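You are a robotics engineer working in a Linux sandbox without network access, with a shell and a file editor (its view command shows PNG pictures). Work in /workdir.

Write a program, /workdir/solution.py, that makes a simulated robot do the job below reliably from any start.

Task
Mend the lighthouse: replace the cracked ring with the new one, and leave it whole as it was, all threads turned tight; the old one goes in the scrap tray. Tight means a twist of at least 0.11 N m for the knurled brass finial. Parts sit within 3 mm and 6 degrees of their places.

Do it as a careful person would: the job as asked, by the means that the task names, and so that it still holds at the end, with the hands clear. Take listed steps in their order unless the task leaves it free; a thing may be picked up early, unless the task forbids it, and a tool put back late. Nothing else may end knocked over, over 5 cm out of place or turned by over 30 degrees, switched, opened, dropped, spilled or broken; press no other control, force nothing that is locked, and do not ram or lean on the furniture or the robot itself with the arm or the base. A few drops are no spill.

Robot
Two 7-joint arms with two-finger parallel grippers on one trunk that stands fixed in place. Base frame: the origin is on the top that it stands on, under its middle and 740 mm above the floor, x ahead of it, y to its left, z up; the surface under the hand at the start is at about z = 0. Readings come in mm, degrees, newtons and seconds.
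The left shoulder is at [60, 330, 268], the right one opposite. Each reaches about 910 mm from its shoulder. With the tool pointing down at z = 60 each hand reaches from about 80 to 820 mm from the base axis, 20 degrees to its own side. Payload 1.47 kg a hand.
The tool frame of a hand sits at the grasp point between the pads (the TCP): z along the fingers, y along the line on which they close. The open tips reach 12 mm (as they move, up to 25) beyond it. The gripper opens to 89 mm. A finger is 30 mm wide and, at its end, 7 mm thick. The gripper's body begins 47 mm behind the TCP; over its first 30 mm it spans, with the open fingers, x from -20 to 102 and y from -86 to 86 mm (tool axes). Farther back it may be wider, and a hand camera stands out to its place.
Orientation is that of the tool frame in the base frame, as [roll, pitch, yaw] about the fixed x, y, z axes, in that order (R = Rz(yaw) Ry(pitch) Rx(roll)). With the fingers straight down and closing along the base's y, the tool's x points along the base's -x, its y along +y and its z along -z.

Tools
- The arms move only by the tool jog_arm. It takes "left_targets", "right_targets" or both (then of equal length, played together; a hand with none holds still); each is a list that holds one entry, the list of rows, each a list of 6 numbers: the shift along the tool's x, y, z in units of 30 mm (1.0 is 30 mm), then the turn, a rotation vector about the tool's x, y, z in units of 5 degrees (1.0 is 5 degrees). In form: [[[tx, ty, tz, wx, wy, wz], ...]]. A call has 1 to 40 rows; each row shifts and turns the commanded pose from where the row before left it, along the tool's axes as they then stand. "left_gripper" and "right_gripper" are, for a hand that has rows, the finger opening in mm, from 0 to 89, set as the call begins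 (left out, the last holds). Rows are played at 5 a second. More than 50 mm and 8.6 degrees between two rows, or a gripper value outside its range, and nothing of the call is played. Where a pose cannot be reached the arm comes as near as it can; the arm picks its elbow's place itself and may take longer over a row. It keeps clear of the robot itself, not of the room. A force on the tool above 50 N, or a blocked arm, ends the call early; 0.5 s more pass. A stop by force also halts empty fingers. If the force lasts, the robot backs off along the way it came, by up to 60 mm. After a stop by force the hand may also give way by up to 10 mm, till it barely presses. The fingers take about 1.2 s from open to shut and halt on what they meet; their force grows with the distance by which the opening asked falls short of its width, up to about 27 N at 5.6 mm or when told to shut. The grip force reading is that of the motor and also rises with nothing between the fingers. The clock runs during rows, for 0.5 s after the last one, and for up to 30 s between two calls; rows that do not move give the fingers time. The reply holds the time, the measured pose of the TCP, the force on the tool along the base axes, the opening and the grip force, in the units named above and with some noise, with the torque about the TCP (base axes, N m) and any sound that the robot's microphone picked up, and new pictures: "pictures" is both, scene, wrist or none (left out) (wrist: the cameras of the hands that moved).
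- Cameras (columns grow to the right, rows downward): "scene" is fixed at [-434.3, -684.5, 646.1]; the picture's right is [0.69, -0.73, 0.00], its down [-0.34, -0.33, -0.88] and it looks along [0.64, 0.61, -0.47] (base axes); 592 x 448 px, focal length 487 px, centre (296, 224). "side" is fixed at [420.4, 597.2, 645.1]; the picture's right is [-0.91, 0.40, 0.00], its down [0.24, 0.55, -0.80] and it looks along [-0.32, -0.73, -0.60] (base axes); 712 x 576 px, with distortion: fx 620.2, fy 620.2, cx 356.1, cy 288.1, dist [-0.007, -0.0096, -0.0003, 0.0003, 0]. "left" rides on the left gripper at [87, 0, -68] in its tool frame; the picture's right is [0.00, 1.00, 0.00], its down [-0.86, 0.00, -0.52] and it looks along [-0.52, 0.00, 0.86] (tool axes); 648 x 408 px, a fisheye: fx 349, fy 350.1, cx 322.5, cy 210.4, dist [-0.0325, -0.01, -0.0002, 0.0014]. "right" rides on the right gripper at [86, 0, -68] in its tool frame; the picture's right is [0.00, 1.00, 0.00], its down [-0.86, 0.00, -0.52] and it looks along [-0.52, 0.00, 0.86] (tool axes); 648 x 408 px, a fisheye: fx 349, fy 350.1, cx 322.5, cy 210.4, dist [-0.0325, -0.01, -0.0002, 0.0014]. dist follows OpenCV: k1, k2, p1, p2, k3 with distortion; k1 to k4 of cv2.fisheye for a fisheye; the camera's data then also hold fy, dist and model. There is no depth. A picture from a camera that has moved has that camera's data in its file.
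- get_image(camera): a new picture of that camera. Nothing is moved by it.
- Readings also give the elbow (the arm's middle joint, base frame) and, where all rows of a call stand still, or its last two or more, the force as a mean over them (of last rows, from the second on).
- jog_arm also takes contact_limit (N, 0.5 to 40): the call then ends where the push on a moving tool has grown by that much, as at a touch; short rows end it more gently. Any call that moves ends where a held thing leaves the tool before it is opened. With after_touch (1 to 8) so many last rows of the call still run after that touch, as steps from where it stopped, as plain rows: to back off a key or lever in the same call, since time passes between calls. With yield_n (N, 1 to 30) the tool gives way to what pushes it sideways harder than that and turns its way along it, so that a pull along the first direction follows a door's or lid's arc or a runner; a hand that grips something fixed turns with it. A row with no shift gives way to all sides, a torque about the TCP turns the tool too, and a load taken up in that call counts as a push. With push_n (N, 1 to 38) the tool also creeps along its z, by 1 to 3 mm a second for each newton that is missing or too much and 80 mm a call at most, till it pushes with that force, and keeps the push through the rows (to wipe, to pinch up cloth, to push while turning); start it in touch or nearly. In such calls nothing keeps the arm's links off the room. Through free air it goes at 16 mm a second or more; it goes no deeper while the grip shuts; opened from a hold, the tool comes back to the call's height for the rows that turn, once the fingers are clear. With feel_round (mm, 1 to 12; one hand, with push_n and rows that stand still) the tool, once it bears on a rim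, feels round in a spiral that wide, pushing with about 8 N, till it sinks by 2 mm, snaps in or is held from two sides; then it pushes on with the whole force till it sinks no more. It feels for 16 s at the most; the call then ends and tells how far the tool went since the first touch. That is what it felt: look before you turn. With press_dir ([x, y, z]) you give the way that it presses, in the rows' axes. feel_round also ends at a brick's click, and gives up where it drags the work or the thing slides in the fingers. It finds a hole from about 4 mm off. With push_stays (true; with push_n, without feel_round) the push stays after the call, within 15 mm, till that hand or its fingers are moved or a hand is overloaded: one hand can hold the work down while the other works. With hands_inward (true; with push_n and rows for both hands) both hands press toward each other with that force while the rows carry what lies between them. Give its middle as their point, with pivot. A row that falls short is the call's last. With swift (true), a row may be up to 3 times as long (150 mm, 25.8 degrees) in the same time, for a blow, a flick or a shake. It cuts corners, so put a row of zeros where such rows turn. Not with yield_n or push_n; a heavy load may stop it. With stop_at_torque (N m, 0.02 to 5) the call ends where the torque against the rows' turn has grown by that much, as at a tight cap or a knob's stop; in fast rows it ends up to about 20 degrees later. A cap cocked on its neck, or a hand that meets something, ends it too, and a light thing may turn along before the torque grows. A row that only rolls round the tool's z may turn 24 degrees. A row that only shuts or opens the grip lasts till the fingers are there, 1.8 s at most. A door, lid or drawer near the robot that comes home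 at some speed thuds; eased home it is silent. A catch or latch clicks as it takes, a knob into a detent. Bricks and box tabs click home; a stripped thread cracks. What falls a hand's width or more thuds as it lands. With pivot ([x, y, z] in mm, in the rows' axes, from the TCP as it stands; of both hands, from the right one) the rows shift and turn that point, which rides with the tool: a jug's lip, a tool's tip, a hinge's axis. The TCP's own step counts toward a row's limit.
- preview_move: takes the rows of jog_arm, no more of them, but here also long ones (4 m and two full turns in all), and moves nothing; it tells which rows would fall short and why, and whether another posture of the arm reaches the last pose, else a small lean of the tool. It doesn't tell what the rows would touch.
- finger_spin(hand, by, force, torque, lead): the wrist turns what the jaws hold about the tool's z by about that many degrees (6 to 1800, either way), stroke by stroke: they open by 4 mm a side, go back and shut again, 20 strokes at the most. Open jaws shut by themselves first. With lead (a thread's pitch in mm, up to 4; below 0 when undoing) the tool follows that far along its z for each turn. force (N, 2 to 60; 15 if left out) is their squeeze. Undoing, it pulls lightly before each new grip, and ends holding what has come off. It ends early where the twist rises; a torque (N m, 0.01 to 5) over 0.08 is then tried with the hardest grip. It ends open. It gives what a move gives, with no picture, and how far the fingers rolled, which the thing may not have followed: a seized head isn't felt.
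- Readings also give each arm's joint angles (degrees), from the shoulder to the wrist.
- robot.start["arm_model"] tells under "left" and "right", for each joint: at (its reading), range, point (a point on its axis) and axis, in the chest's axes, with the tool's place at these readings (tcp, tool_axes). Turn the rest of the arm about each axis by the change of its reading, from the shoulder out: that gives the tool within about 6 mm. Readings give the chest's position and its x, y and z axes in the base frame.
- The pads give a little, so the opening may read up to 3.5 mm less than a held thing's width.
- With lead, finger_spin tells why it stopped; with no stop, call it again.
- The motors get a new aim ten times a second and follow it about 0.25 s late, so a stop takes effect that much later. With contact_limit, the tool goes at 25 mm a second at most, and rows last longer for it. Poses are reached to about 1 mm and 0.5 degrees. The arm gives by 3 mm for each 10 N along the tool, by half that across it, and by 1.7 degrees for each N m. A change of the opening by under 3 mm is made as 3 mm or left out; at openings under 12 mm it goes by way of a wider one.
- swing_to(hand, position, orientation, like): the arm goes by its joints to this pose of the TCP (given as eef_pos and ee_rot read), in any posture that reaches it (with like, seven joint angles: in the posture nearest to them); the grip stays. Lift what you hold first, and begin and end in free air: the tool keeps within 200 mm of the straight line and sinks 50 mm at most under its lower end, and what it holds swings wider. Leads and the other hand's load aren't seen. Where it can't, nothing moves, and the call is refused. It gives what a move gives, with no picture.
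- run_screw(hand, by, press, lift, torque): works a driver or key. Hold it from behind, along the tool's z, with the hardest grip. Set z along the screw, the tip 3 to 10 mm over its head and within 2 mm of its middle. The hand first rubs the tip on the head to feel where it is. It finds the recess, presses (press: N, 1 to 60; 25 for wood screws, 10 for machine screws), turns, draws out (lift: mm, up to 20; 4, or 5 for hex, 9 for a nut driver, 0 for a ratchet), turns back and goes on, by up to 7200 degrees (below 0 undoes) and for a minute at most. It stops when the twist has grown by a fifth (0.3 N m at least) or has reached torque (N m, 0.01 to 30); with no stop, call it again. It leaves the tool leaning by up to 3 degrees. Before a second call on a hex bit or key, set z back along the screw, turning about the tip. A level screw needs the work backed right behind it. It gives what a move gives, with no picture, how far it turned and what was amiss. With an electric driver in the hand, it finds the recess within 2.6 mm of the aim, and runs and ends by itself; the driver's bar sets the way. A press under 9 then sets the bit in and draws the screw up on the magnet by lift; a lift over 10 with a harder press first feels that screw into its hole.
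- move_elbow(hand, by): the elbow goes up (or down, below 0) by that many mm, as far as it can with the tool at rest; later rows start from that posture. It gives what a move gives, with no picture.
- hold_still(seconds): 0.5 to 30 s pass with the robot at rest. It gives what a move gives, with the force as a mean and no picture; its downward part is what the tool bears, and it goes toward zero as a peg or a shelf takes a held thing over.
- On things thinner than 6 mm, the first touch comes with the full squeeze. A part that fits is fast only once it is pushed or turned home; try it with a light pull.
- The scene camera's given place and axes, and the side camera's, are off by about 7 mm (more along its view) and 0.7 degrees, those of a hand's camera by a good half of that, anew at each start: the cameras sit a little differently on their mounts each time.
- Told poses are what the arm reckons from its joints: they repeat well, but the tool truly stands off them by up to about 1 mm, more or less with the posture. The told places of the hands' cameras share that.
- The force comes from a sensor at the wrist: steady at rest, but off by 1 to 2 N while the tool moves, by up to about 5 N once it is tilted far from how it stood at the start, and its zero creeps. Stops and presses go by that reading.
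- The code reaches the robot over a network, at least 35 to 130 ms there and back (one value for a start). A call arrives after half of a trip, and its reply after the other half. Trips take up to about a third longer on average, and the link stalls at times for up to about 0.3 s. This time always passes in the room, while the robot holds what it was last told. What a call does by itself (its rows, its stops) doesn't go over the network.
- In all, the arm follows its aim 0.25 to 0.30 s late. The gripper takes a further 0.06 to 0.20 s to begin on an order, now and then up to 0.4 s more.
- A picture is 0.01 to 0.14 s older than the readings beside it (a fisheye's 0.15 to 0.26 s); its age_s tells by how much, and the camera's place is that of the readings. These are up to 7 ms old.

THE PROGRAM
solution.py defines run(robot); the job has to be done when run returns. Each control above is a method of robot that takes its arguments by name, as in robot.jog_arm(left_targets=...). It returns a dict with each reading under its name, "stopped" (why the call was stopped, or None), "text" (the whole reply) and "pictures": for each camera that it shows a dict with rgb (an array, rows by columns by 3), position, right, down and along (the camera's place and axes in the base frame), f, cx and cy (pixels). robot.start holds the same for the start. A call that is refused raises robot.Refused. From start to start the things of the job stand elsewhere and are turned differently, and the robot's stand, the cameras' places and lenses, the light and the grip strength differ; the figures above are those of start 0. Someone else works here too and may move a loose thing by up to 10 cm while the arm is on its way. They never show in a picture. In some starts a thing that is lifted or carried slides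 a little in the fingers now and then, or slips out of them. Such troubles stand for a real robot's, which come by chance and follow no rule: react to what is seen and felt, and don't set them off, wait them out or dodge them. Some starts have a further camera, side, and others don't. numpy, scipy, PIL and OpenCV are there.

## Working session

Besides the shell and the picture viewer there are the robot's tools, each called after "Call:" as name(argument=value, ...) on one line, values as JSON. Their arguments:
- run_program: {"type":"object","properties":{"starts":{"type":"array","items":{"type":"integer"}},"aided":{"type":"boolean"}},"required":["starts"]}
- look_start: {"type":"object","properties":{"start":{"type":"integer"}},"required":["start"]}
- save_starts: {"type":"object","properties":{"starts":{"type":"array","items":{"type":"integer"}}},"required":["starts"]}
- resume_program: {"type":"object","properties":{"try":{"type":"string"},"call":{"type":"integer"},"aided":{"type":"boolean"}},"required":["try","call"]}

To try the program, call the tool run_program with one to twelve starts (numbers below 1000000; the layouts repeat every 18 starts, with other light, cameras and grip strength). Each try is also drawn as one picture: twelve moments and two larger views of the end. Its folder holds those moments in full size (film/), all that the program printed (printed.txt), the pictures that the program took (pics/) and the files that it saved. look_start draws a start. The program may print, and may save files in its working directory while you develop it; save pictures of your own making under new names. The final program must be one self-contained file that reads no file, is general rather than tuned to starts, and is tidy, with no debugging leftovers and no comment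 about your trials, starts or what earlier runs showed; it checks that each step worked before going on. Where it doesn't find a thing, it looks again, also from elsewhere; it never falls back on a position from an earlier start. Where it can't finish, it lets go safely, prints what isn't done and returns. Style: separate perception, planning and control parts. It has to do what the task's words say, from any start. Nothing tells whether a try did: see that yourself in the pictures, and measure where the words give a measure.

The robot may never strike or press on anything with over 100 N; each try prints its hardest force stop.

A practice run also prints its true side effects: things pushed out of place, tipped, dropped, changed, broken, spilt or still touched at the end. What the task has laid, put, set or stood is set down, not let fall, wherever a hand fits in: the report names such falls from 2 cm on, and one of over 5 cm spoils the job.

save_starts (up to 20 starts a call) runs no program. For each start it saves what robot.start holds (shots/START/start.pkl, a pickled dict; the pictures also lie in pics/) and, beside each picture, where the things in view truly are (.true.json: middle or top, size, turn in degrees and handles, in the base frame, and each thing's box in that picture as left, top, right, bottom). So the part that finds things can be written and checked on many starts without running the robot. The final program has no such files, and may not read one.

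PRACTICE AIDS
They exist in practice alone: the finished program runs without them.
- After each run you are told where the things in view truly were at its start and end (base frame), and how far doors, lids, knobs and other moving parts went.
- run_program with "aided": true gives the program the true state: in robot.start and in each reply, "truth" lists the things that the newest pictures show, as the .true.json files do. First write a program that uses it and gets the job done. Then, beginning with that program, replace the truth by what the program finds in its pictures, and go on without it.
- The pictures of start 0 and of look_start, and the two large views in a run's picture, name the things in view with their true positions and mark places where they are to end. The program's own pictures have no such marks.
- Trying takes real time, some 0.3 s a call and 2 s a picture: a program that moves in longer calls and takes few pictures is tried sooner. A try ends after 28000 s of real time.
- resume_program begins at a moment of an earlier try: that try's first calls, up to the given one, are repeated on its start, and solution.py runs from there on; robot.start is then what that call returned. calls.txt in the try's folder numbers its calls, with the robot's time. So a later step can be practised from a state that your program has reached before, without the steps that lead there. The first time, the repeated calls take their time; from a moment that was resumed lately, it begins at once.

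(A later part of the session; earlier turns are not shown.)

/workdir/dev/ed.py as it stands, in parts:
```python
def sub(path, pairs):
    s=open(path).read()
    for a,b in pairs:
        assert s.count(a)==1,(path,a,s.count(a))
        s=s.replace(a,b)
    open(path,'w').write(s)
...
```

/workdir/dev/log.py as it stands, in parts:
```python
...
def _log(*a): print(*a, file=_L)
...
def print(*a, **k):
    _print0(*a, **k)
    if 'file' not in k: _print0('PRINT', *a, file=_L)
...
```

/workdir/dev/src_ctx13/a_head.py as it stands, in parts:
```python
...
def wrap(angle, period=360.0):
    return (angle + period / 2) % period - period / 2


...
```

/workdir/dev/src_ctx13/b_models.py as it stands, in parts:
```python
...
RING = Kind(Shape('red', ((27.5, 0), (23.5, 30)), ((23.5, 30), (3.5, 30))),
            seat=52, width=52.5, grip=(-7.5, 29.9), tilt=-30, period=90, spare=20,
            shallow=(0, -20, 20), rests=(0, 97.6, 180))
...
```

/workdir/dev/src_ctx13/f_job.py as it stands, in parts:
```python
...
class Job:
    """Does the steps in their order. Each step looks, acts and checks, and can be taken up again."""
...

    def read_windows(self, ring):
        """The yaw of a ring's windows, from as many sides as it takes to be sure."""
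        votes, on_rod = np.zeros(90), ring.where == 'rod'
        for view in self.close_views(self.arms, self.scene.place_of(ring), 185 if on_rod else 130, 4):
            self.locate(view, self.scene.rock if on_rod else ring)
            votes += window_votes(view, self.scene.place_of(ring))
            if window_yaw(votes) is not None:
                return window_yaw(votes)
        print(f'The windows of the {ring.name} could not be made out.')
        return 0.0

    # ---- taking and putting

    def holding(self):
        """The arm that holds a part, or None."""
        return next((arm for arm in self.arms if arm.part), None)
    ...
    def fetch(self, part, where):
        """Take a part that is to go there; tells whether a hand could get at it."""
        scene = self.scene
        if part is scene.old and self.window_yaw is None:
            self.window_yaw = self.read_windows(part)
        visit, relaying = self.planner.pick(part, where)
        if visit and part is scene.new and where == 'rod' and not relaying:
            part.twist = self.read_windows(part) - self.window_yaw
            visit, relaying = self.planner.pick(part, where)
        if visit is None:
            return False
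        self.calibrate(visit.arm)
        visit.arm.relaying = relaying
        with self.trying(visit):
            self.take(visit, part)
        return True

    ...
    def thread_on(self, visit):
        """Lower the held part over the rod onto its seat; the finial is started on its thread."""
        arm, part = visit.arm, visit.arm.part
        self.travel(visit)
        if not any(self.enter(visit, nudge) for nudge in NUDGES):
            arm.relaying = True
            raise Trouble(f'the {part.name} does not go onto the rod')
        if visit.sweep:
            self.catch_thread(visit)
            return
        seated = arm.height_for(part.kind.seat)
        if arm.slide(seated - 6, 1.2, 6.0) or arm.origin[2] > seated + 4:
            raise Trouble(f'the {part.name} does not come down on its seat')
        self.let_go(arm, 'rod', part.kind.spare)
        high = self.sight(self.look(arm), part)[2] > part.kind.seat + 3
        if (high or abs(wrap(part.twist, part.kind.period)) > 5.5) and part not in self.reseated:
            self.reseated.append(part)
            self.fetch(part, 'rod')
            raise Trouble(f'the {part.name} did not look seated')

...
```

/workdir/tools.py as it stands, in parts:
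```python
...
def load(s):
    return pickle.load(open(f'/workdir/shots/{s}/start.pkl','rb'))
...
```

```bash
cd /workdir && sed -n 300,440p src/d_plan.py; python3 - <<'P'
import glob,pickle,re
for d in sorted(glob.glob('runs/03[56]_start*'))+sorted(glob.glob('runs/051_start*')):
    out=[];last=None
    for f in sorted(glob.glob(d+'/shot_*.pkl')):
        s=pickle.load(open(f,'rb'))
        t=[x for x in s['truth'] if x['name']=='lighthouse roof']
        if not t: continue
        t=t[0]; c=t.get('centre'); 
        key=(round(t['yaw']),round(c[2]/20))
        if key!=last: out.append(f"{s['tag'].split('<')[1] if '<' in s['tag'] else s['tag']}:{t['yaw']:.0f}@{c[2]:.0f}")
        last=key
    print(d[5:],' '.join(out))
P
```

```text
    def best(self, visits, most=np.inf):
        option = self.choose([([visit], self.changing_to(visit.arm)) for visit in visits], most)
        return option and option[0][0]

    # ---- visits to choose from

    def sweeps(self, arm, place, hold, sense):
        """Visits to the top of the rod in which the hand rolls as far as it may."""
        visits = [make_visit(arm, place, 'rod', hold, az, sense * sweep)
                  for sweep in (180, 130, 80) for az in self.azimuths(arm, place, 20) + sense * 10]
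        return self.priced(visits, 40, [self.scene.rock], lambda visit: (180 - abs(visit.sweep)) / 30)

    def picks(self, arm, part, hold):
        place = self.scene.place_of(part)
        if part is self.scene.finial and part.where == 'rod':
            return self.sweeps(arm, place, hold, +1)
        visits = [make_visit(arm, place, part.where, hold, az) for az in self.azimuths(arm, place)]
        below = {'rod': self.scene.rock, 'tray': self.scene.tray}.get(part.where)
        return self.priced(visits, part.kind.width + part.kind.spare, [part, below])

    def puts(self, arm, part, where, hold):
        """Visits that put a part on the rod or in the tray, whichever way round it comes to lie."""
        scene = self.scene
        if where == 'rod' and not hold.clears_rod():
            return []
        if part is scene.finial:
            return self.sweeps(arm, scene.seat(part), hold, -1)
        place = scene.seat(part) if where == 'rod' else at(scene.tray.place, TRAY_FLOOR)
        visits = [make_visit(arm, place, where, hold, az) for az in self.azimuths(arm, place)]
        return self.priced(visits, part.kind.width + 12, [part, scene.rock if where == 'rod' else scene.tray])

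    def fitting(self, puts, part, where, twist):
        """Those of the puts that leave the part the right way round; twist is its own less the hand's azimuth."""
        if where != 'rod' or part is self.scene.finial:
            return puts
        return [put for put in puts if abs(wrap(put.goal.az + twist, part.kind.period)) <= 5]

    def parking_spots(self, part, users):
        """Spots of bare table near the lighthouse that suit these arms, with their costs."""
        scene = self.scene
        spots = np.round(scene.rock.place) + square(400, 20.0)
        room = read_plan(scene.room(), spots)
        apart = np.min([block.level_distance(spots) for block in scene.blocks([part])], 0)
        cost = np.linalg.norm(spots - scene.rock.place, axis=1) / 90 + 3 * ramp(apart, 115, 55) \
            + 3 * ramp(room, 150, 60) + 3 * ramp(spots[:, 0], 190, 90)
        for user in users:
            cost += 1.5 * self.stretch(user, spots + 330 * UP) \
                + 3 * ramp(np.linalg.norm(spots - user.shoulder, axis=1), 320, 240)
        cost[(room < 55) | (apart < 55) | (read_plan(band_mean(scene.table.bare, 0, 45), spots) < 0.97)] = np.inf
        chosen = []
        while len(chosen) < 10 and cost.min() < np.inf:
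            spot = spots[np.argmin(cost)]
            chosen.append((spot, cost.min()))
            cost[np.linalg.norm(spots - spot, axis=1) < 35] = np.inf
        return chosen

    # ---- choices

    def pick(self, part, where):
        """How to take a part that is to go there, or None; and whether it has to be set down and taken anew."""
        if part.lean:
            return self.righting(part), True
        usual = Hold.usual(part.kind)
        picks = {arm: self.picks(arm, part, usual) for arm in self.arms}
        any_picks = sum(picks.values(), [])
        if part.where != 'rod':
            any_picks += [pick for arm in self.arms for tilt in part.kind.shallow
                          for pick in self.picks(arm, part, Hold.shallow(part.kind, tilt))]
        options = [([pick], self.changing_to(pick.arm) + 60) for pick in any_picks]
        direct = []
        for arm in self.arms if where != 'table' else ():
            puts = self.puts(arm, part, where, usual)
            direct += [([pick, put], self.changing_to(arm)) for pick in picks[arm]
                       for put in self.fitting(puts, part, where, part.twist - pick.goal.az)]
            options += [([pick, put], self.changing_to(pick.arm) + 4 + 12 * part.relays)
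                        for pick in any_picks for put in puts[:4]]
        option = self.choose(direct + options)
        return option and option[0][0], where != 'table' and not any(option is other for other in direct)

    def righting(self, part):
        """How to take a fallen part by its sides, so that tilting the hand brings it toward upright."""
        holds = [Hold.sideways(part.kind, sense * part.lean, tilt)
                 for sense in (1, -1) for tilt in np.arange(TILTS[1], TILTS[0], -10)]
        visits = []
        for hold in filter(lambda hold: hold and hold.righted()[1] < 35, holds):
            for arm in self.arms:
                bearing = arm.bearing(part.place)
                along = bearing + wrap(part.yaw + 180 * (hold.lean < 0) - bearing)
                visits += [make_visit(arm, part.place, part.where, hold, az)
                           for az in ([along] if part.lean % 180 else self.azimuths(arm, part.place, 20))]
        opening = part.kind.width + part.kind.spare
        return self.best(self.priced(visits, opening, [part], lambda visit: visit.hold.righted()[1] / 5))

    def put(self, arm, part, where):
        """How to put the held part on the rod or in the tray, or None."""
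        twist = part.twist - arm.taken_at
        puts = self.fitting(self.puts(arm, part, where, arm.hold), part, where, twist)
        if where == 'rod' and part is not self.scene.finial:
            puts = [replace(make_visit(arm, put.place, where, arm.hold,
                                       put.goal.az - wrap(put.goal.az + twist, part.kind.period)), cost=put.cost)
                    for put in puts]
        return self.best([put for put in puts if self.failures(put) < 2], 22 + 15 * part.relays)

    def park(self, arm, part, for_both=False):
        """How to stand the held part on the table, where this arm or both can take it again."""
        visits = [replace(make_visit(arm, spot, 'table', arm.hold, az), cost=cost)
                  for spot, cost in self.parking_spots(part, self.arms if for_both else [arm])
                  for az in self.azimuths(arm, spot, 20)]
        visit = self.best(self.priced(visits, part.kind.width + 16, [part], lambda visit: visit.cost))
        if visit is None:
            raise Trouble(f'there is no spot to set the {part.name} down')
        return visit

    def sweep(self, arms, sense):
        """How one of these arms rolls its hand round the finial's place."""
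        place, hold = self.scene.seat(self.scene.finial), Hold.usual(FINIAL)
        visit = self.best([visit for arm in arms for visit in self.sweeps(arm, place, hold, sense)])
        if visit is None:
            raise Trouble('no hand can turn above the lighthouse')
        return visit

    def lookout(self, arms, place, z, asides=(0, 60, 120, 180), eyes=()):
        """A stance from which the camera looks down at a place, from another side than these earlier eyes."""
        stances = [(arm, Stance(at(place, z) + aside * heading(az), az))
                   for arm in arms for az in self.azimuths(arm, place, 20) for aside in asides]
        visits = [Visit(arm, place, stance, stance) for arm, stance in stances]
        visits = [visit for visit in visits if all(parallax(place, visit.eye, eye) > 16 for eye in eyes)]
        return self.best(self.priced(visits, 89, (), lambda visit: gap(visit.goal.point, place) / 80))

    def resting(self, arm):
        """High up, ahead of the shoulder or as far outward as leaves room round the lighthouse."""
        for bearing in np.sign(arm.shoulder[1]) * np.array([5.0, 20.0, 35.0]):
            point = arm.shoulder + 340 * heading(bearing) + REST_HEIGHT * UP
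            if self.scene.rock.place is None or gap(point, self.scene.rock.place) > 245:
                break
        return Stance(point, bearing)

    # ---- routes

    def routes(self, arm, goal):
        """Ways to the goal: first those that keep clear of everything, from low to high, then the least tight."""
035_start148 survey:-90@127 set_down:-54@115 set_down:-53@10 aim:-90@179 thread_on:-91@127 tighten:-92@127
035_start151 survey:-90@127 set_down:-59@114 set_down:-59@10 aim:-90@181 thread_on:-90@127
035_start160 survey:-90@127 set_down:-50@115 set_down:-50@10 aim:-90@181 thread_on:-90@127
035_start161 survey:-90@127 set_down:-38@116 set_down:-38@10
035_start162 survey:-90@127 set_down:-89@127 find:-98@10 aim:-79@181 thread_on:-79@127
035_start163 survey:-90@127 set_down:-46@115 set_down:-46@10 aim:-90@179 thread_on:-88@127
036_start164 survey:45@127 set_down:24@115 set_down:24@10 aim:45@180 thread_on:45@127
036_start165 survey:-90@127 set_down:-104@115 set_down:-104@10 aim:-90@181 thread_on:-89@127 tighten:-91@127
036_start166 survey:-90@127 set_down:-53@114 set_down:-53@10 aim:-90@180 thread_on:-90@127
036_start167 survey:-90@127 set_down:-51@114 set_down:-50@10 aim:-90@180 thread_on:-89@127
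036_start168 survey:-90@127 set_down:-162@114 set_down:-162@10 aim:-91@179 thread_on:-92@127 tighten:-93@127 tighten:-96@127
036_start169 survey:-90@127 set_down:-22@115 set_down:-22@10 aim:-90@179 thread_on:-90@127
036_start170 survey:-90@127 set_down:-132@114 set_down:-133@10 aim:-91@179 thread_on:-91@127 tighten:-87@127
036_start171 survey:-90@127 set_down:-74@114 set_down:-74@10 aim:-89@179 thread_on:-89@127
036_start172 survey:45@127 set_down:29@115 set_down:29@10 aim:45@178 thread_on:45@127
036_start173 survey:-90@127 set_down:-44@114 set_down:-43@10 aim:-90@179 thread_on:-90@127
036_start174 survey:-90@127 set_down:-49@115 set_down:-48@10 aim:-90@181 thread_on:-89@127
036_start175 survey:-90@127 set_down:-41@114 set_down:-41@10 aim:-90@181 thread_on:-90@127
051_start189 survey:-90@127 set_down:-53@115 set_down:-52@10 aim:-85@179 thread_on:-85@127
051_start190 survey:45@127 set_down:31@115 set_down:31@10 aim:45@180 thread_on:45@127 tighten:46@127 tighten:45@127
051_start202 survey:-90@127 set_down:-52@117 set_down:-52@10 aim:-90@180 thread_on:-90@127
051_start208 survey:45@127 set_down:-5@114 set_down:-4@10 aim:45@181 thread_on:45@127
```

```bash
cd /workdir && python3 - <<'P'
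import sys; sys.path.insert(0,'dev')
from ed import sub
sub('src/f_job.py',[
('''    def read_windows(self, ring):
        """The yaw of a ring's windows, from as many sides as it takes to be sure."""
''','''    def read_windows(self, ring, supposed=0.0):
        """The yaw of a ring's windows, from as many sides as it takes to be sure."""
'''),
('''        print(f'The windows of the {ring.name} could not be made out.')
        return 0.0
''','''        print(f'The windows of the {ring.name} could not be made out.')
        return supposed

    def note_windows(self, ring):
        """See how far a ring is turned from the way the cracked one sat."""
        ring.twist = self.read_windows(ring, self.window_yaw + ring.twist) - self.window_yaw
'''),
('''            part.twist = self.read_windows(part) - self.window_yaw
''','''            self.note_windows(part)
'''),
('''        if (high or abs(wrap(part.twist, part.kind.period)) > 5.5) and part not in self.reseated:
''','''        if part.kind is RING:
            self.note_windows(part)
        if (high or abs(wrap(part.twist, part.kind.period)) > 5) and part not in self.reseated:
'''),
])
P
cat > dev/etw.py <<'P'

# dev: the first reading of the new ring is put off by 9 degrees, to exercise the check after seating
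_nw0 = Job.note_windows
def _nw(self, ring):
    _nw0(self, ring)
    if ring.where != 'rod' and not _S.get('spoilt'):
        ring.twist += 9; _S['spoilt'] = True
    _log('   twist', ring.where, round(float(wrap(ring.twist, 90)), 1), 'true', (_S['truth'].get('new ring') or {}).get('yaw'))
Job.note_windows = _nw
P
./build.sh log etw; git -C /workdir status >/dev/null 2>&1; diff <(cat dev/src_ctx13/*.py) <(cat src/*.py)
```

```text
2172 lines
1712c1712
<     def read_windows(self, ring):
---
>     def read_windows(self, ring, supposed=0.0):
1721c1721,1725
<         return 0.0
---
>         return supposed
> 
>     def note_windows(self, ring):
>         """See how far a ring is turned from the way the cracked one sat."""
>         ring.twist = self.read_windows(ring, self.window_yaw + ring.twist) - self.window_yaw
1763c1767
<             part.twist = self.read_windows(part) - self.window_yaw
---
>             self.note_windows(part)
1878c1882,1884
<         if (high or abs(wrap(part.twist, part.kind.period)) > 5.5) and part not in self.reseated:
---
>         if part.kind is RING:
>             self.note_windows(part)
>         if (high or abs(wrap(part.twist, part.kind.period)) > 5) and part not in self.reseated:
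```

Call:
run_program(starts=[260,254,252,258], aided=true)

```text
start 260: the program ran to its end; ended at 1016 s after 558 calls; force stops 0; side effects: none; picture: runs/070_start260/film.png
truly, at the start (base frame, mm): new ring middle [184.0, 237.0, 15.0], turned -43.0 degrees; railed gallery middle [240.0, 150.0, 92.0], turned -90.0 degrees; lighthouse lantern middle [240.0, 150.0, 103.0], turned -90.0 degrees; lighthouse roof middle [240.0, 150.0, 127.0], turned -90.0 degrees; knurled brass finial middle [240.0, 150.0, 148.0], turned -90.0 degrees; cracked ring middle [240.0, 150.0, 67.0], turned -90.0 degrees; mayak scrap top [175.0, 476.0, 4.0], turned -85.0 degrees; leaflet middle [534.0, -88.0, 133.0], turned -98.0 degrees; lighthouse rock middle [240.0, 150.0, 73.0], turned -90.0 degrees; scrap tray middle [175.0, 476.0, 13.0], turned -85.0 degrees; glue bottle middle [645.0, 550.0, 60.0], turned -90.0 degrees
truly, at the end (base frame, mm): new ring middle [240.0, 150.0, 67.0], turned -91.0 degrees; railed gallery middle [240.0, 151.0, 92.0], turned -94.0 degrees; lighthouse lantern middle [240.0, 150.0, 103.0], turned -91.0 degrees; lighthouse roof middle [240.0, 150.0, 127.0], turned -91.0 degrees; knurled brass finial middle [240.0, 150.0, 148.0], turned 77.0 degrees; cracked ring middle [175.0, 475.0, 19.0], turned 22.0 degrees; mayak scrap top [175.0, 476.0, 4.0], turned -85.0 degrees; leaflet middle [534.0, -88.0, 133.0], turned -98.0 degrees
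Trying again: the cracked ring has left the fingers.
Trying again: the new ring did not look seated.
The finial bore a twist of 0.15 N m.
The lighthouse is mended.
calls 558 pics 77 real 982

start 254: the program ran to its end; ended at 567 s after 322 calls; force stops 0; side effects: none; picture: runs/070_start254/film.png
truly, at the start (base frame, mm): new ring middle [103.0, 112.0, 15.0], turned 68.0 degrees; railed gallery middle [219.0, 134.0, 92.0], turned 45.0 degrees; lighthouse lantern middle [219.0, 134.0, 103.0], turned 45.0 degrees; lighthouse roof middle [219.0, 134.0, 127.0], turned 45.0 degrees; knurled brass finial middle [219.0, 134.0, 148.0], turned 45.0 degrees; cracked ring middle [219.0, 134.0, 67.0], turned 45.0 degrees; mayak scrap top [107.0, -166.0, 4.0], turned 65.0 degrees; leaflet middle [378.0, 495.0, 133.0], turned 50.0 degrees; lighthouse rock middle [219.0, 134.0, 73.0], turned 45.0 degrees
truly, at the end (base frame, mm): new ring middle [415.0, 223.0, 15.0], turned 166.0 degrees; railed gallery middle [319.0, 35.0, 10.0], turned -32.0 degrees; lighthouse lantern middle [179.0, -25.0, 14.0], turned 2.0 degrees; lighthouse roof middle [399.0, 73.0, 10.0], turned 17.0 degrees; knurled brass finial middle [279.0, -46.0, 11.0], turned 119.0 degrees; cracked ring middle [108.0, -165.0, 19.0], turned 162.0 degrees; mayak scrap top [107.0, -166.0, 4.0], turned 65.0 degrees; leaflet middle [378.0, 495.0, 133.0], turned 50.0 degrees
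Trying again: the new ring has left the fingers.
Trying again: the left arm was stopped on its way.
Trying again: the left arm was stopped on its way.
Trying again: the left arm was stopped on its way.
Trying again: the left arm was stopped on its way.
Trying again: the left arm was stopped on its way.
Trying again: the left arm was stopped on its way.
Trying again: the new ring is not where it was.
Giving up: a step failed too often.
Not done: the new ring is not on the lighthouse; the gallery is not on the lighthouse; the lantern is not on the lighthouse; the roof is not on the lighthouse; the finial is not on the lighthouse; the finial has not been tightened.
calls 322 pics 46 real 568

start 252: the program ran to its end; ended at 828 s after 460 calls; force stops 0; side effects: none; picture: runs/070_start252/film.png
truly, at the start (base frame, mm): new ring middle [93.0, -13.0, 15.0], turned -164.0 degrees; railed gallery middle [140.0, -150.0, 92.0], turned -90.0 degrees; lighthouse lantern middle [140.0, -150.0, 103.0], turned -90.0 degrees; lighthouse roof middle [140.0, -150.0, 127.0], turned -90.0 degrees; knurled brass finial middle [140.0, -150.0, 148.0], turned -90.0 degrees; cracked ring middle [140.0, -150.0, 67.0], turned -90.0 degrees; mayak scrap top [106.0, 160.0, 4.0], turned -55.0 degrees; leaflet middle [464.0, -373.0, 133.0], turned -101.0 degrees; lighthouse rock middle [140.0, -150.0, 73.0], turned -90.0 degrees
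truly, at the end (base frame, mm): new ring middle [141.0, -149.0, 67.0], turned -100.0 degrees; railed gallery middle [141.0, -148.0, 92.0], turned -91.0 degrees; lighthouse lantern middle [140.0, -149.0, 103.0], turned -91.0 degrees; lighthouse roof middle [140.0, -149.0, 127.0], turned -91.0 degrees; knurled brass finial middle [140.0, -149.0, 148.0], turned -53.0 degrees; cracked ring middle [106.0, 160.0, 19.0], turned 168.0 degrees; mayak scrap top [106.0, 160.0, 4.0], turned -55.0 degrees; leaflet middle [464.0, -373.0, 133.0], turned -101.0 degrees; paint pot middle [535.0, 350.0, 26.0], turned -60.0 degrees; glue bottle middle [545.0, 250.0, 60.0], turned -90.0 degrees
Trying again: the finial has left the fingers.
Trying again: no hand can turn above the lighthouse.
Trying again: the lighthouse is not where it was.
The finial bore a twist of 0.15 N m.
The lighthouse is mended.
calls 460 pics 58 real 903

start 258: the program ran to its end; ended at 1056 s after 538 calls; force stops 0; side effects: none; picture: runs/070_start258/film.png
truly, at the start (base frame, mm): new ring middle [270.0, 378.0, 15.0], turned 126.0 degrees; railed gallery middle [240.0, 250.0, 92.0], turned -90.0 degrees; lighthouse lantern middle [240.0, 250.0, 103.0], turned -90.0 degrees; lighthouse roof middle [240.0, 250.0, 127.0], turned -90.0 degrees; knurled brass finial middle [240.0, 250.0, 148.0], turned -90.0 degrees; cracked ring middle [240.0, 250.0, 67.0], turned -90.0 degrees; mayak scrap top [210.0, 540.0, 4.0], turned -85.0 degrees; leaflet middle [467.0, -3.0, 133.0], turned -78.0 degrees; scrap tray middle [210.0, 540.0, 13.0], turned -85.0 degrees; glue bottle middle [645.0, 650.0, 60.0], turned -90.0 degrees; lighthouse rock middle [240.0, 250.0, 73.0], turned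 -90.0 degrees
truly, at the end (base frame, mm): new ring middle [241.0, 251.0, 67.0], turned -87.0 degrees; railed gallery middle [241.0, 250.0, 92.0], turned -91.0 degrees; lighthouse lantern middle [241.0, 251.0, 103.0], turned -94.0 degrees; lighthouse roof middle [240.0, 251.0, 127.0], turned -95.0 degrees; knurled brass finial middle [240.0, 250.0, 148.0], turned -118.0 degrees; cracked ring middle [209.0, 540.0, 19.0], turned 29.0 degrees; mayak scrap top [210.0, 540.0, 4.0], turned -85.0 degrees; scrap tray middle [210.0, 540.0, 13.0], turned -85.0 degrees
Trying again: the new ring is not where it was.
Trying again: the new ring has left the fingers.
Trying again: the new ring did not look seated.
The finial bore a twist of 0.15 N m.
The lighthouse is mended.
calls 538 pics 76 real 1030
```

```bash
cd /workdir && grep -n -E "PRINT|STEP|twist|windows" runs/070_start254/log.txt | cut -c1-160; echo; grep -n -E "PRINT|STEP|twist|windows" runs/070_start252/log.txt | cut -c1-160; echo;  grep -n -E "twist|windows" runs/070_start258/log.txt runs/070_start260/log.txt | cut -c1-160
```

```text
1:STEP 0 survey after call 0
23:STEP 1 bring finial table after call 17
94:STEP 2 bring roof table after call 92
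118:STEP 3 bring lantern table after call 114
140:STEP 4 bring gallery table after call 134
162:STEP 5 bring cracked ring tray after call 154
163:   plan best<lookout<close_views<read_windows 60 0.1s ['r [219. 135.] roll -80 tilt 0 sw 0.0 c 1.4+0.0'] 0
165:PIC 21 look<close_views<read_windows<fetch
167:   windows 45.024551324283046 0.565 0.048
168:   windows 45.024551324283046 0.565 0.048
192:STEP 6 bring new ring rod after call 180
194:   plan best<lookout<close_views<read_windows 55 0.4s ['r [106. 110.] roll -80 tilt 0 sw 0.0 c 2.9+0.0'] 0
196:PIC 25 look<close_views<read_windows<note_windows
198:   windows 67.51229454016512 0.655 0.0
199:   windows 67.51229454016512 0.655 0.0
200:   twist table 31.5 true 68.0
212:PRINT Trying again: the new ring has left the fingers.
256:PRINT Trying again: the left arm was stopped on its way.
271:PRINT Trying again: the left arm was stopped on its way.
277:PRINT Trying again: the left arm was stopped on its way.
282:PRINT Trying again: the left arm was stopped on its way.
287:PRINT Trying again: the left arm was stopped on its way.
292:PRINT Trying again: the left arm was stopped on its way.
338:   plan best<lookout<close_views<read_windows 58 0.1s ['l [461. 154.] roll 20 tilt 0 sw 0.0 c 0.5+0.0'] 0.5
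340:PIC 43 look<close_views<read_windows<note_windows
342:   windows 68.28166028040776 0.457 0.0
343:   windows 68.28166028040776 0.457 0.0
344:   twist table 23.3 true 159.0
354:PRINT Trying again: the new ring is not where it was.
355:PRINT Giving up: a step failed too often.
359:PRINT Not done: the new ring is not on the lighthouse; the gallery is not on the lighthouse; the lantern is not on the lighthouse; the roof is not on the li
360:PRINT calls 322 pics 46 real 568

1:STEP 0 survey after call 0
17:STEP 1 bring finial table after call 12
86:PRINT Trying again: the finial has left the fingers.
117:STEP 2 bring roof table after call 108
139:STEP 3 bring lantern table after call 128
161:STEP 4 bring gallery table after call 148
182:STEP 5 bring cracked ring tray after call 167
183:   plan best<lookout<close_views<read_windows 55 1.4s ['r [ 140. -150.] roll 0 tilt 0 sw 0.0 c 1.2+2.7'] 0
185:PIC 24 look<close_views<read_windows<fetch
187:   windows -0.04151540792095423 0.535 0.102
188:   windows -0.04151540792095423 0.535 0.102
216:PRINT Trying again: no hand can turn above the lighthouse.
241:STEP 6 bring new ring rod after call 222
265:   plan best<lookout<close_views<read_windows 57 0.1s ['r [159.  28.] roll -20 tilt 0 sw 0.0 c 0.5+0.0'] 0
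267:PIC 32 look<close_views<read_windows<note_windows
269:   windows 46.04585739149694 0.638 0.0
270:   windows 46.04585739149694 0.638 0.0
271:   twist table -34.9 true -134.0
302:   plan best<lookout<close_views<read_windows 55 1.4s ['l [ 140. -150.] roll 100 tilt 0 sw 0.0 c 2.7+0.0'] 2.0
304:PIC 37 look<close_views<read_windows<note_windows
306:PRINT Trying again: the lighthouse is not where it was.
307:STEP 7 bring gallery rod after call 286
349:STEP 8 bring lantern rod after call 327
381:STEP 9 bring roof rod after call 357
412:STEP 10 bring finial rod after call 386
437:STEP 11 tighten after call 410
483:PRINT The finial bore a twist of 0.15 N m.
484:STEP 12 check_scrap after call 453
490:PRINT The lighthouse is mended.
491:PRINT calls 460 pics 58 real 903

runs/070_start258/log.txt:159:   plan best<lookout<close_views<read_windows 54 1.8s ['r [240. 250.] roll -40 tilt 0 sw 0.0 c 3.5+0.0'] 2.0
runs/070_start258/log.txt:161:158 335.0 r lift_elbow<travel<close_views<read_windows [299.5, 288.2, 184.8] [179.9, 0.0, 32.9] F [0.6, 0.4, 0.4] T 0.02 op 88.9 0
runs/070_start258/log.txt:162:PIC 23 look<close_views<read_windows<fetch
runs/070_start258/log.txt:164:   windows 1.4307638367177051 0.354 0.19
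runs/070_start258/log.txt:165:   windows 1.4307638367177051 0.354 0.19
runs/070_start258/log.txt:292:   plan best<lookout<close_views<read_windows 60 0.1s ['l [261. -91.] roll 0 tilt 0 sw 0.0 c 0.7+0.0'] 0
runs/070_start258/log.txt:294:278 544.1 l lift_elbow<travel<close_views<read_windows [276.2, -123.0, 129.9] [180.0, 0.3, -64.4] F [1.2, -0.5, -0.6] T 0.0 op 88.
runs/070_start258/log.txt:295:PIC 42 look<close_views<read_windows<note_windows
runs/070_start258/log.txt:297:   windows 82.95545528783725 0.291 0.0
runs/070_start258/log.txt:298:   windows 82.95545528783725 0.291 0.0
runs/070_start258/log.txt:299:   twist table 0.5 true 83.0
runs/070_start258/log.txt:332:   plan best<lookout<close_views<read_windows 54 1.6s ['r [240. 250.] roll -40 tilt 0 sw 0.0 c 3.5+0.0'] 2.0
runs/070_start258/log.txt:334:PIC 47 look<close_views<read_windows<note_windows
runs/070_start258/log.txt:336:   windows 81.64937999953983 0.289 0.0
runs/070_start258/log.txt:337:   windows 81.64937999953983 0.289 0.0
runs/070_start258/log.txt:338:   twist rod -9.8 true -97.0
runs/070_start258/log.txt:340:   plan best<lookout<close_views<read_windows 55 1.2s ['r [241. 248.] roll -40 tilt 0 sw 0.0 c 3.5+0.0'] 1.5
runs/070_start258/log.txt:342:PIC 48 look<close_views<read_windows<note_windows
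runs/070_start258/log.txt:344:   windows 81.30476467573976 0.325 0.017
runs/070_start258/log.txt:345:   windows 81.30476467573976 0.325 0.017
runs/070_start258/log.txt:346:   twist rod -10.1 true -97.0
runs/070_start258/log.txt:395:   plan best<lookout<close_views<read_windows 54 0.8s ['r [240. 249.] roll -40 tilt 0 sw 0.0 c 3.5+0.0'] 0
runs/070_start258/log.txt:397:PIC 57 look<close_views<read_windows<note_windows
runs/070_start258/log.txt:399:   windows 4.294192965881107 0.699 0.0
runs/070_start258/log.txt:400:   windows 4.294192965881107 0.699 0.0
runs/070_start258/log.txt:401:   twist rod 2.9 true -87.0
runs/070_start258/log.txt:567:PRINT The finial bore a twist of 0.15 N m.
runs/070_start260/log.txt:174:   plan best<lookout<close_views<read_windows 60 0.1s ['r [241. 149.] roll -80 tilt 0 sw 0.0 c 1.4+0.0'] 0
runs/070_start260/log.txt:176:PIC 24 look<close_views<read_windows<fetch
runs/070_start260/log.txt:178:   windows -0.2682139417040567 0.644 0.039
runs/070_start260/log.txt:179:   windows -0.2682139417040567 0.644 0.039
runs/070_start260/log.txt:314:   plan best<lookout<close_views<read_windows 32 0.2s ['l [400. 270.] roll 0 tilt 0 sw 0.0 c 0.4+0.0'] 0.5
runs/070_start260/log.txt:316:PIC 48 look<close_views<read_windows<note_windows
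runs/070_start260/log.txt:318:   windows 49.81023137385405 0.422 0.0
runs/070_start260/log.txt:319:   windows 49.81023137385405 0.422 0.0
runs/070_start260/log.txt:320:   twist table -30.9 true -130.0
runs/070_start260/log.txt:353:   plan best<lookout<close_views<read_windows 60 0.2s ['l [240. 149.] roll 0 tilt 0 sw 0.0 c 0.6+0.0'] 0.5
runs/070_start260/log.txt:355:PIC 53 look<close_views<read_windows<note_windows
runs/070_start260/log.txt:357:   windows 82.33862544078771 0.331 0.0
runs/070_start260/log.txt:358:   windows 82.33862544078771 0.331 0.0
runs/070_start260/log.txt:359:   twist rod -7.4 true -99.0
runs/070_start260/log.txt:363:   plan best<lookout<close_views<read_windows 60 0.1s ['l [240. 150.] roll 0 tilt 0 sw 0.0 c 0.6+0.0'] 0.5
runs/070_start260/log.txt:365:PIC 54 look<close_views<read_windows<note_windows
runs/070_start260/log.txt:367:   windows 81.97368955314319 0.364 0.0
runs/070_start260/log.txt:368:   windows 81.97368955314319 0.364 0.0
runs/070_start260/log.txt:369:   twist rod -7.8 true -99.0
runs/070_start260/log.txt:405:   plan best<lookout<close_views<read_windows 60 0.2s ['l [241. 149.] roll 0 tilt 0 sw 0.0 c 0.6+0.0'] 0.5
runs/070_start260/log.txt:407:PIC 58 look<close_views<read_windows<note_windows
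runs/070_start260/log.txt:409:   windows 0.33270265620549505 0.358 0.0
runs/070_start260/log.txt:410:   windows 0.33270265620549505 0.358 0.0
runs/070_start260/log.txt:411:   twist rod 0.6 true -91.0
runs/070_start260/log.txt:579:PRINT The finial bore a twist of 0.15 N m.
```

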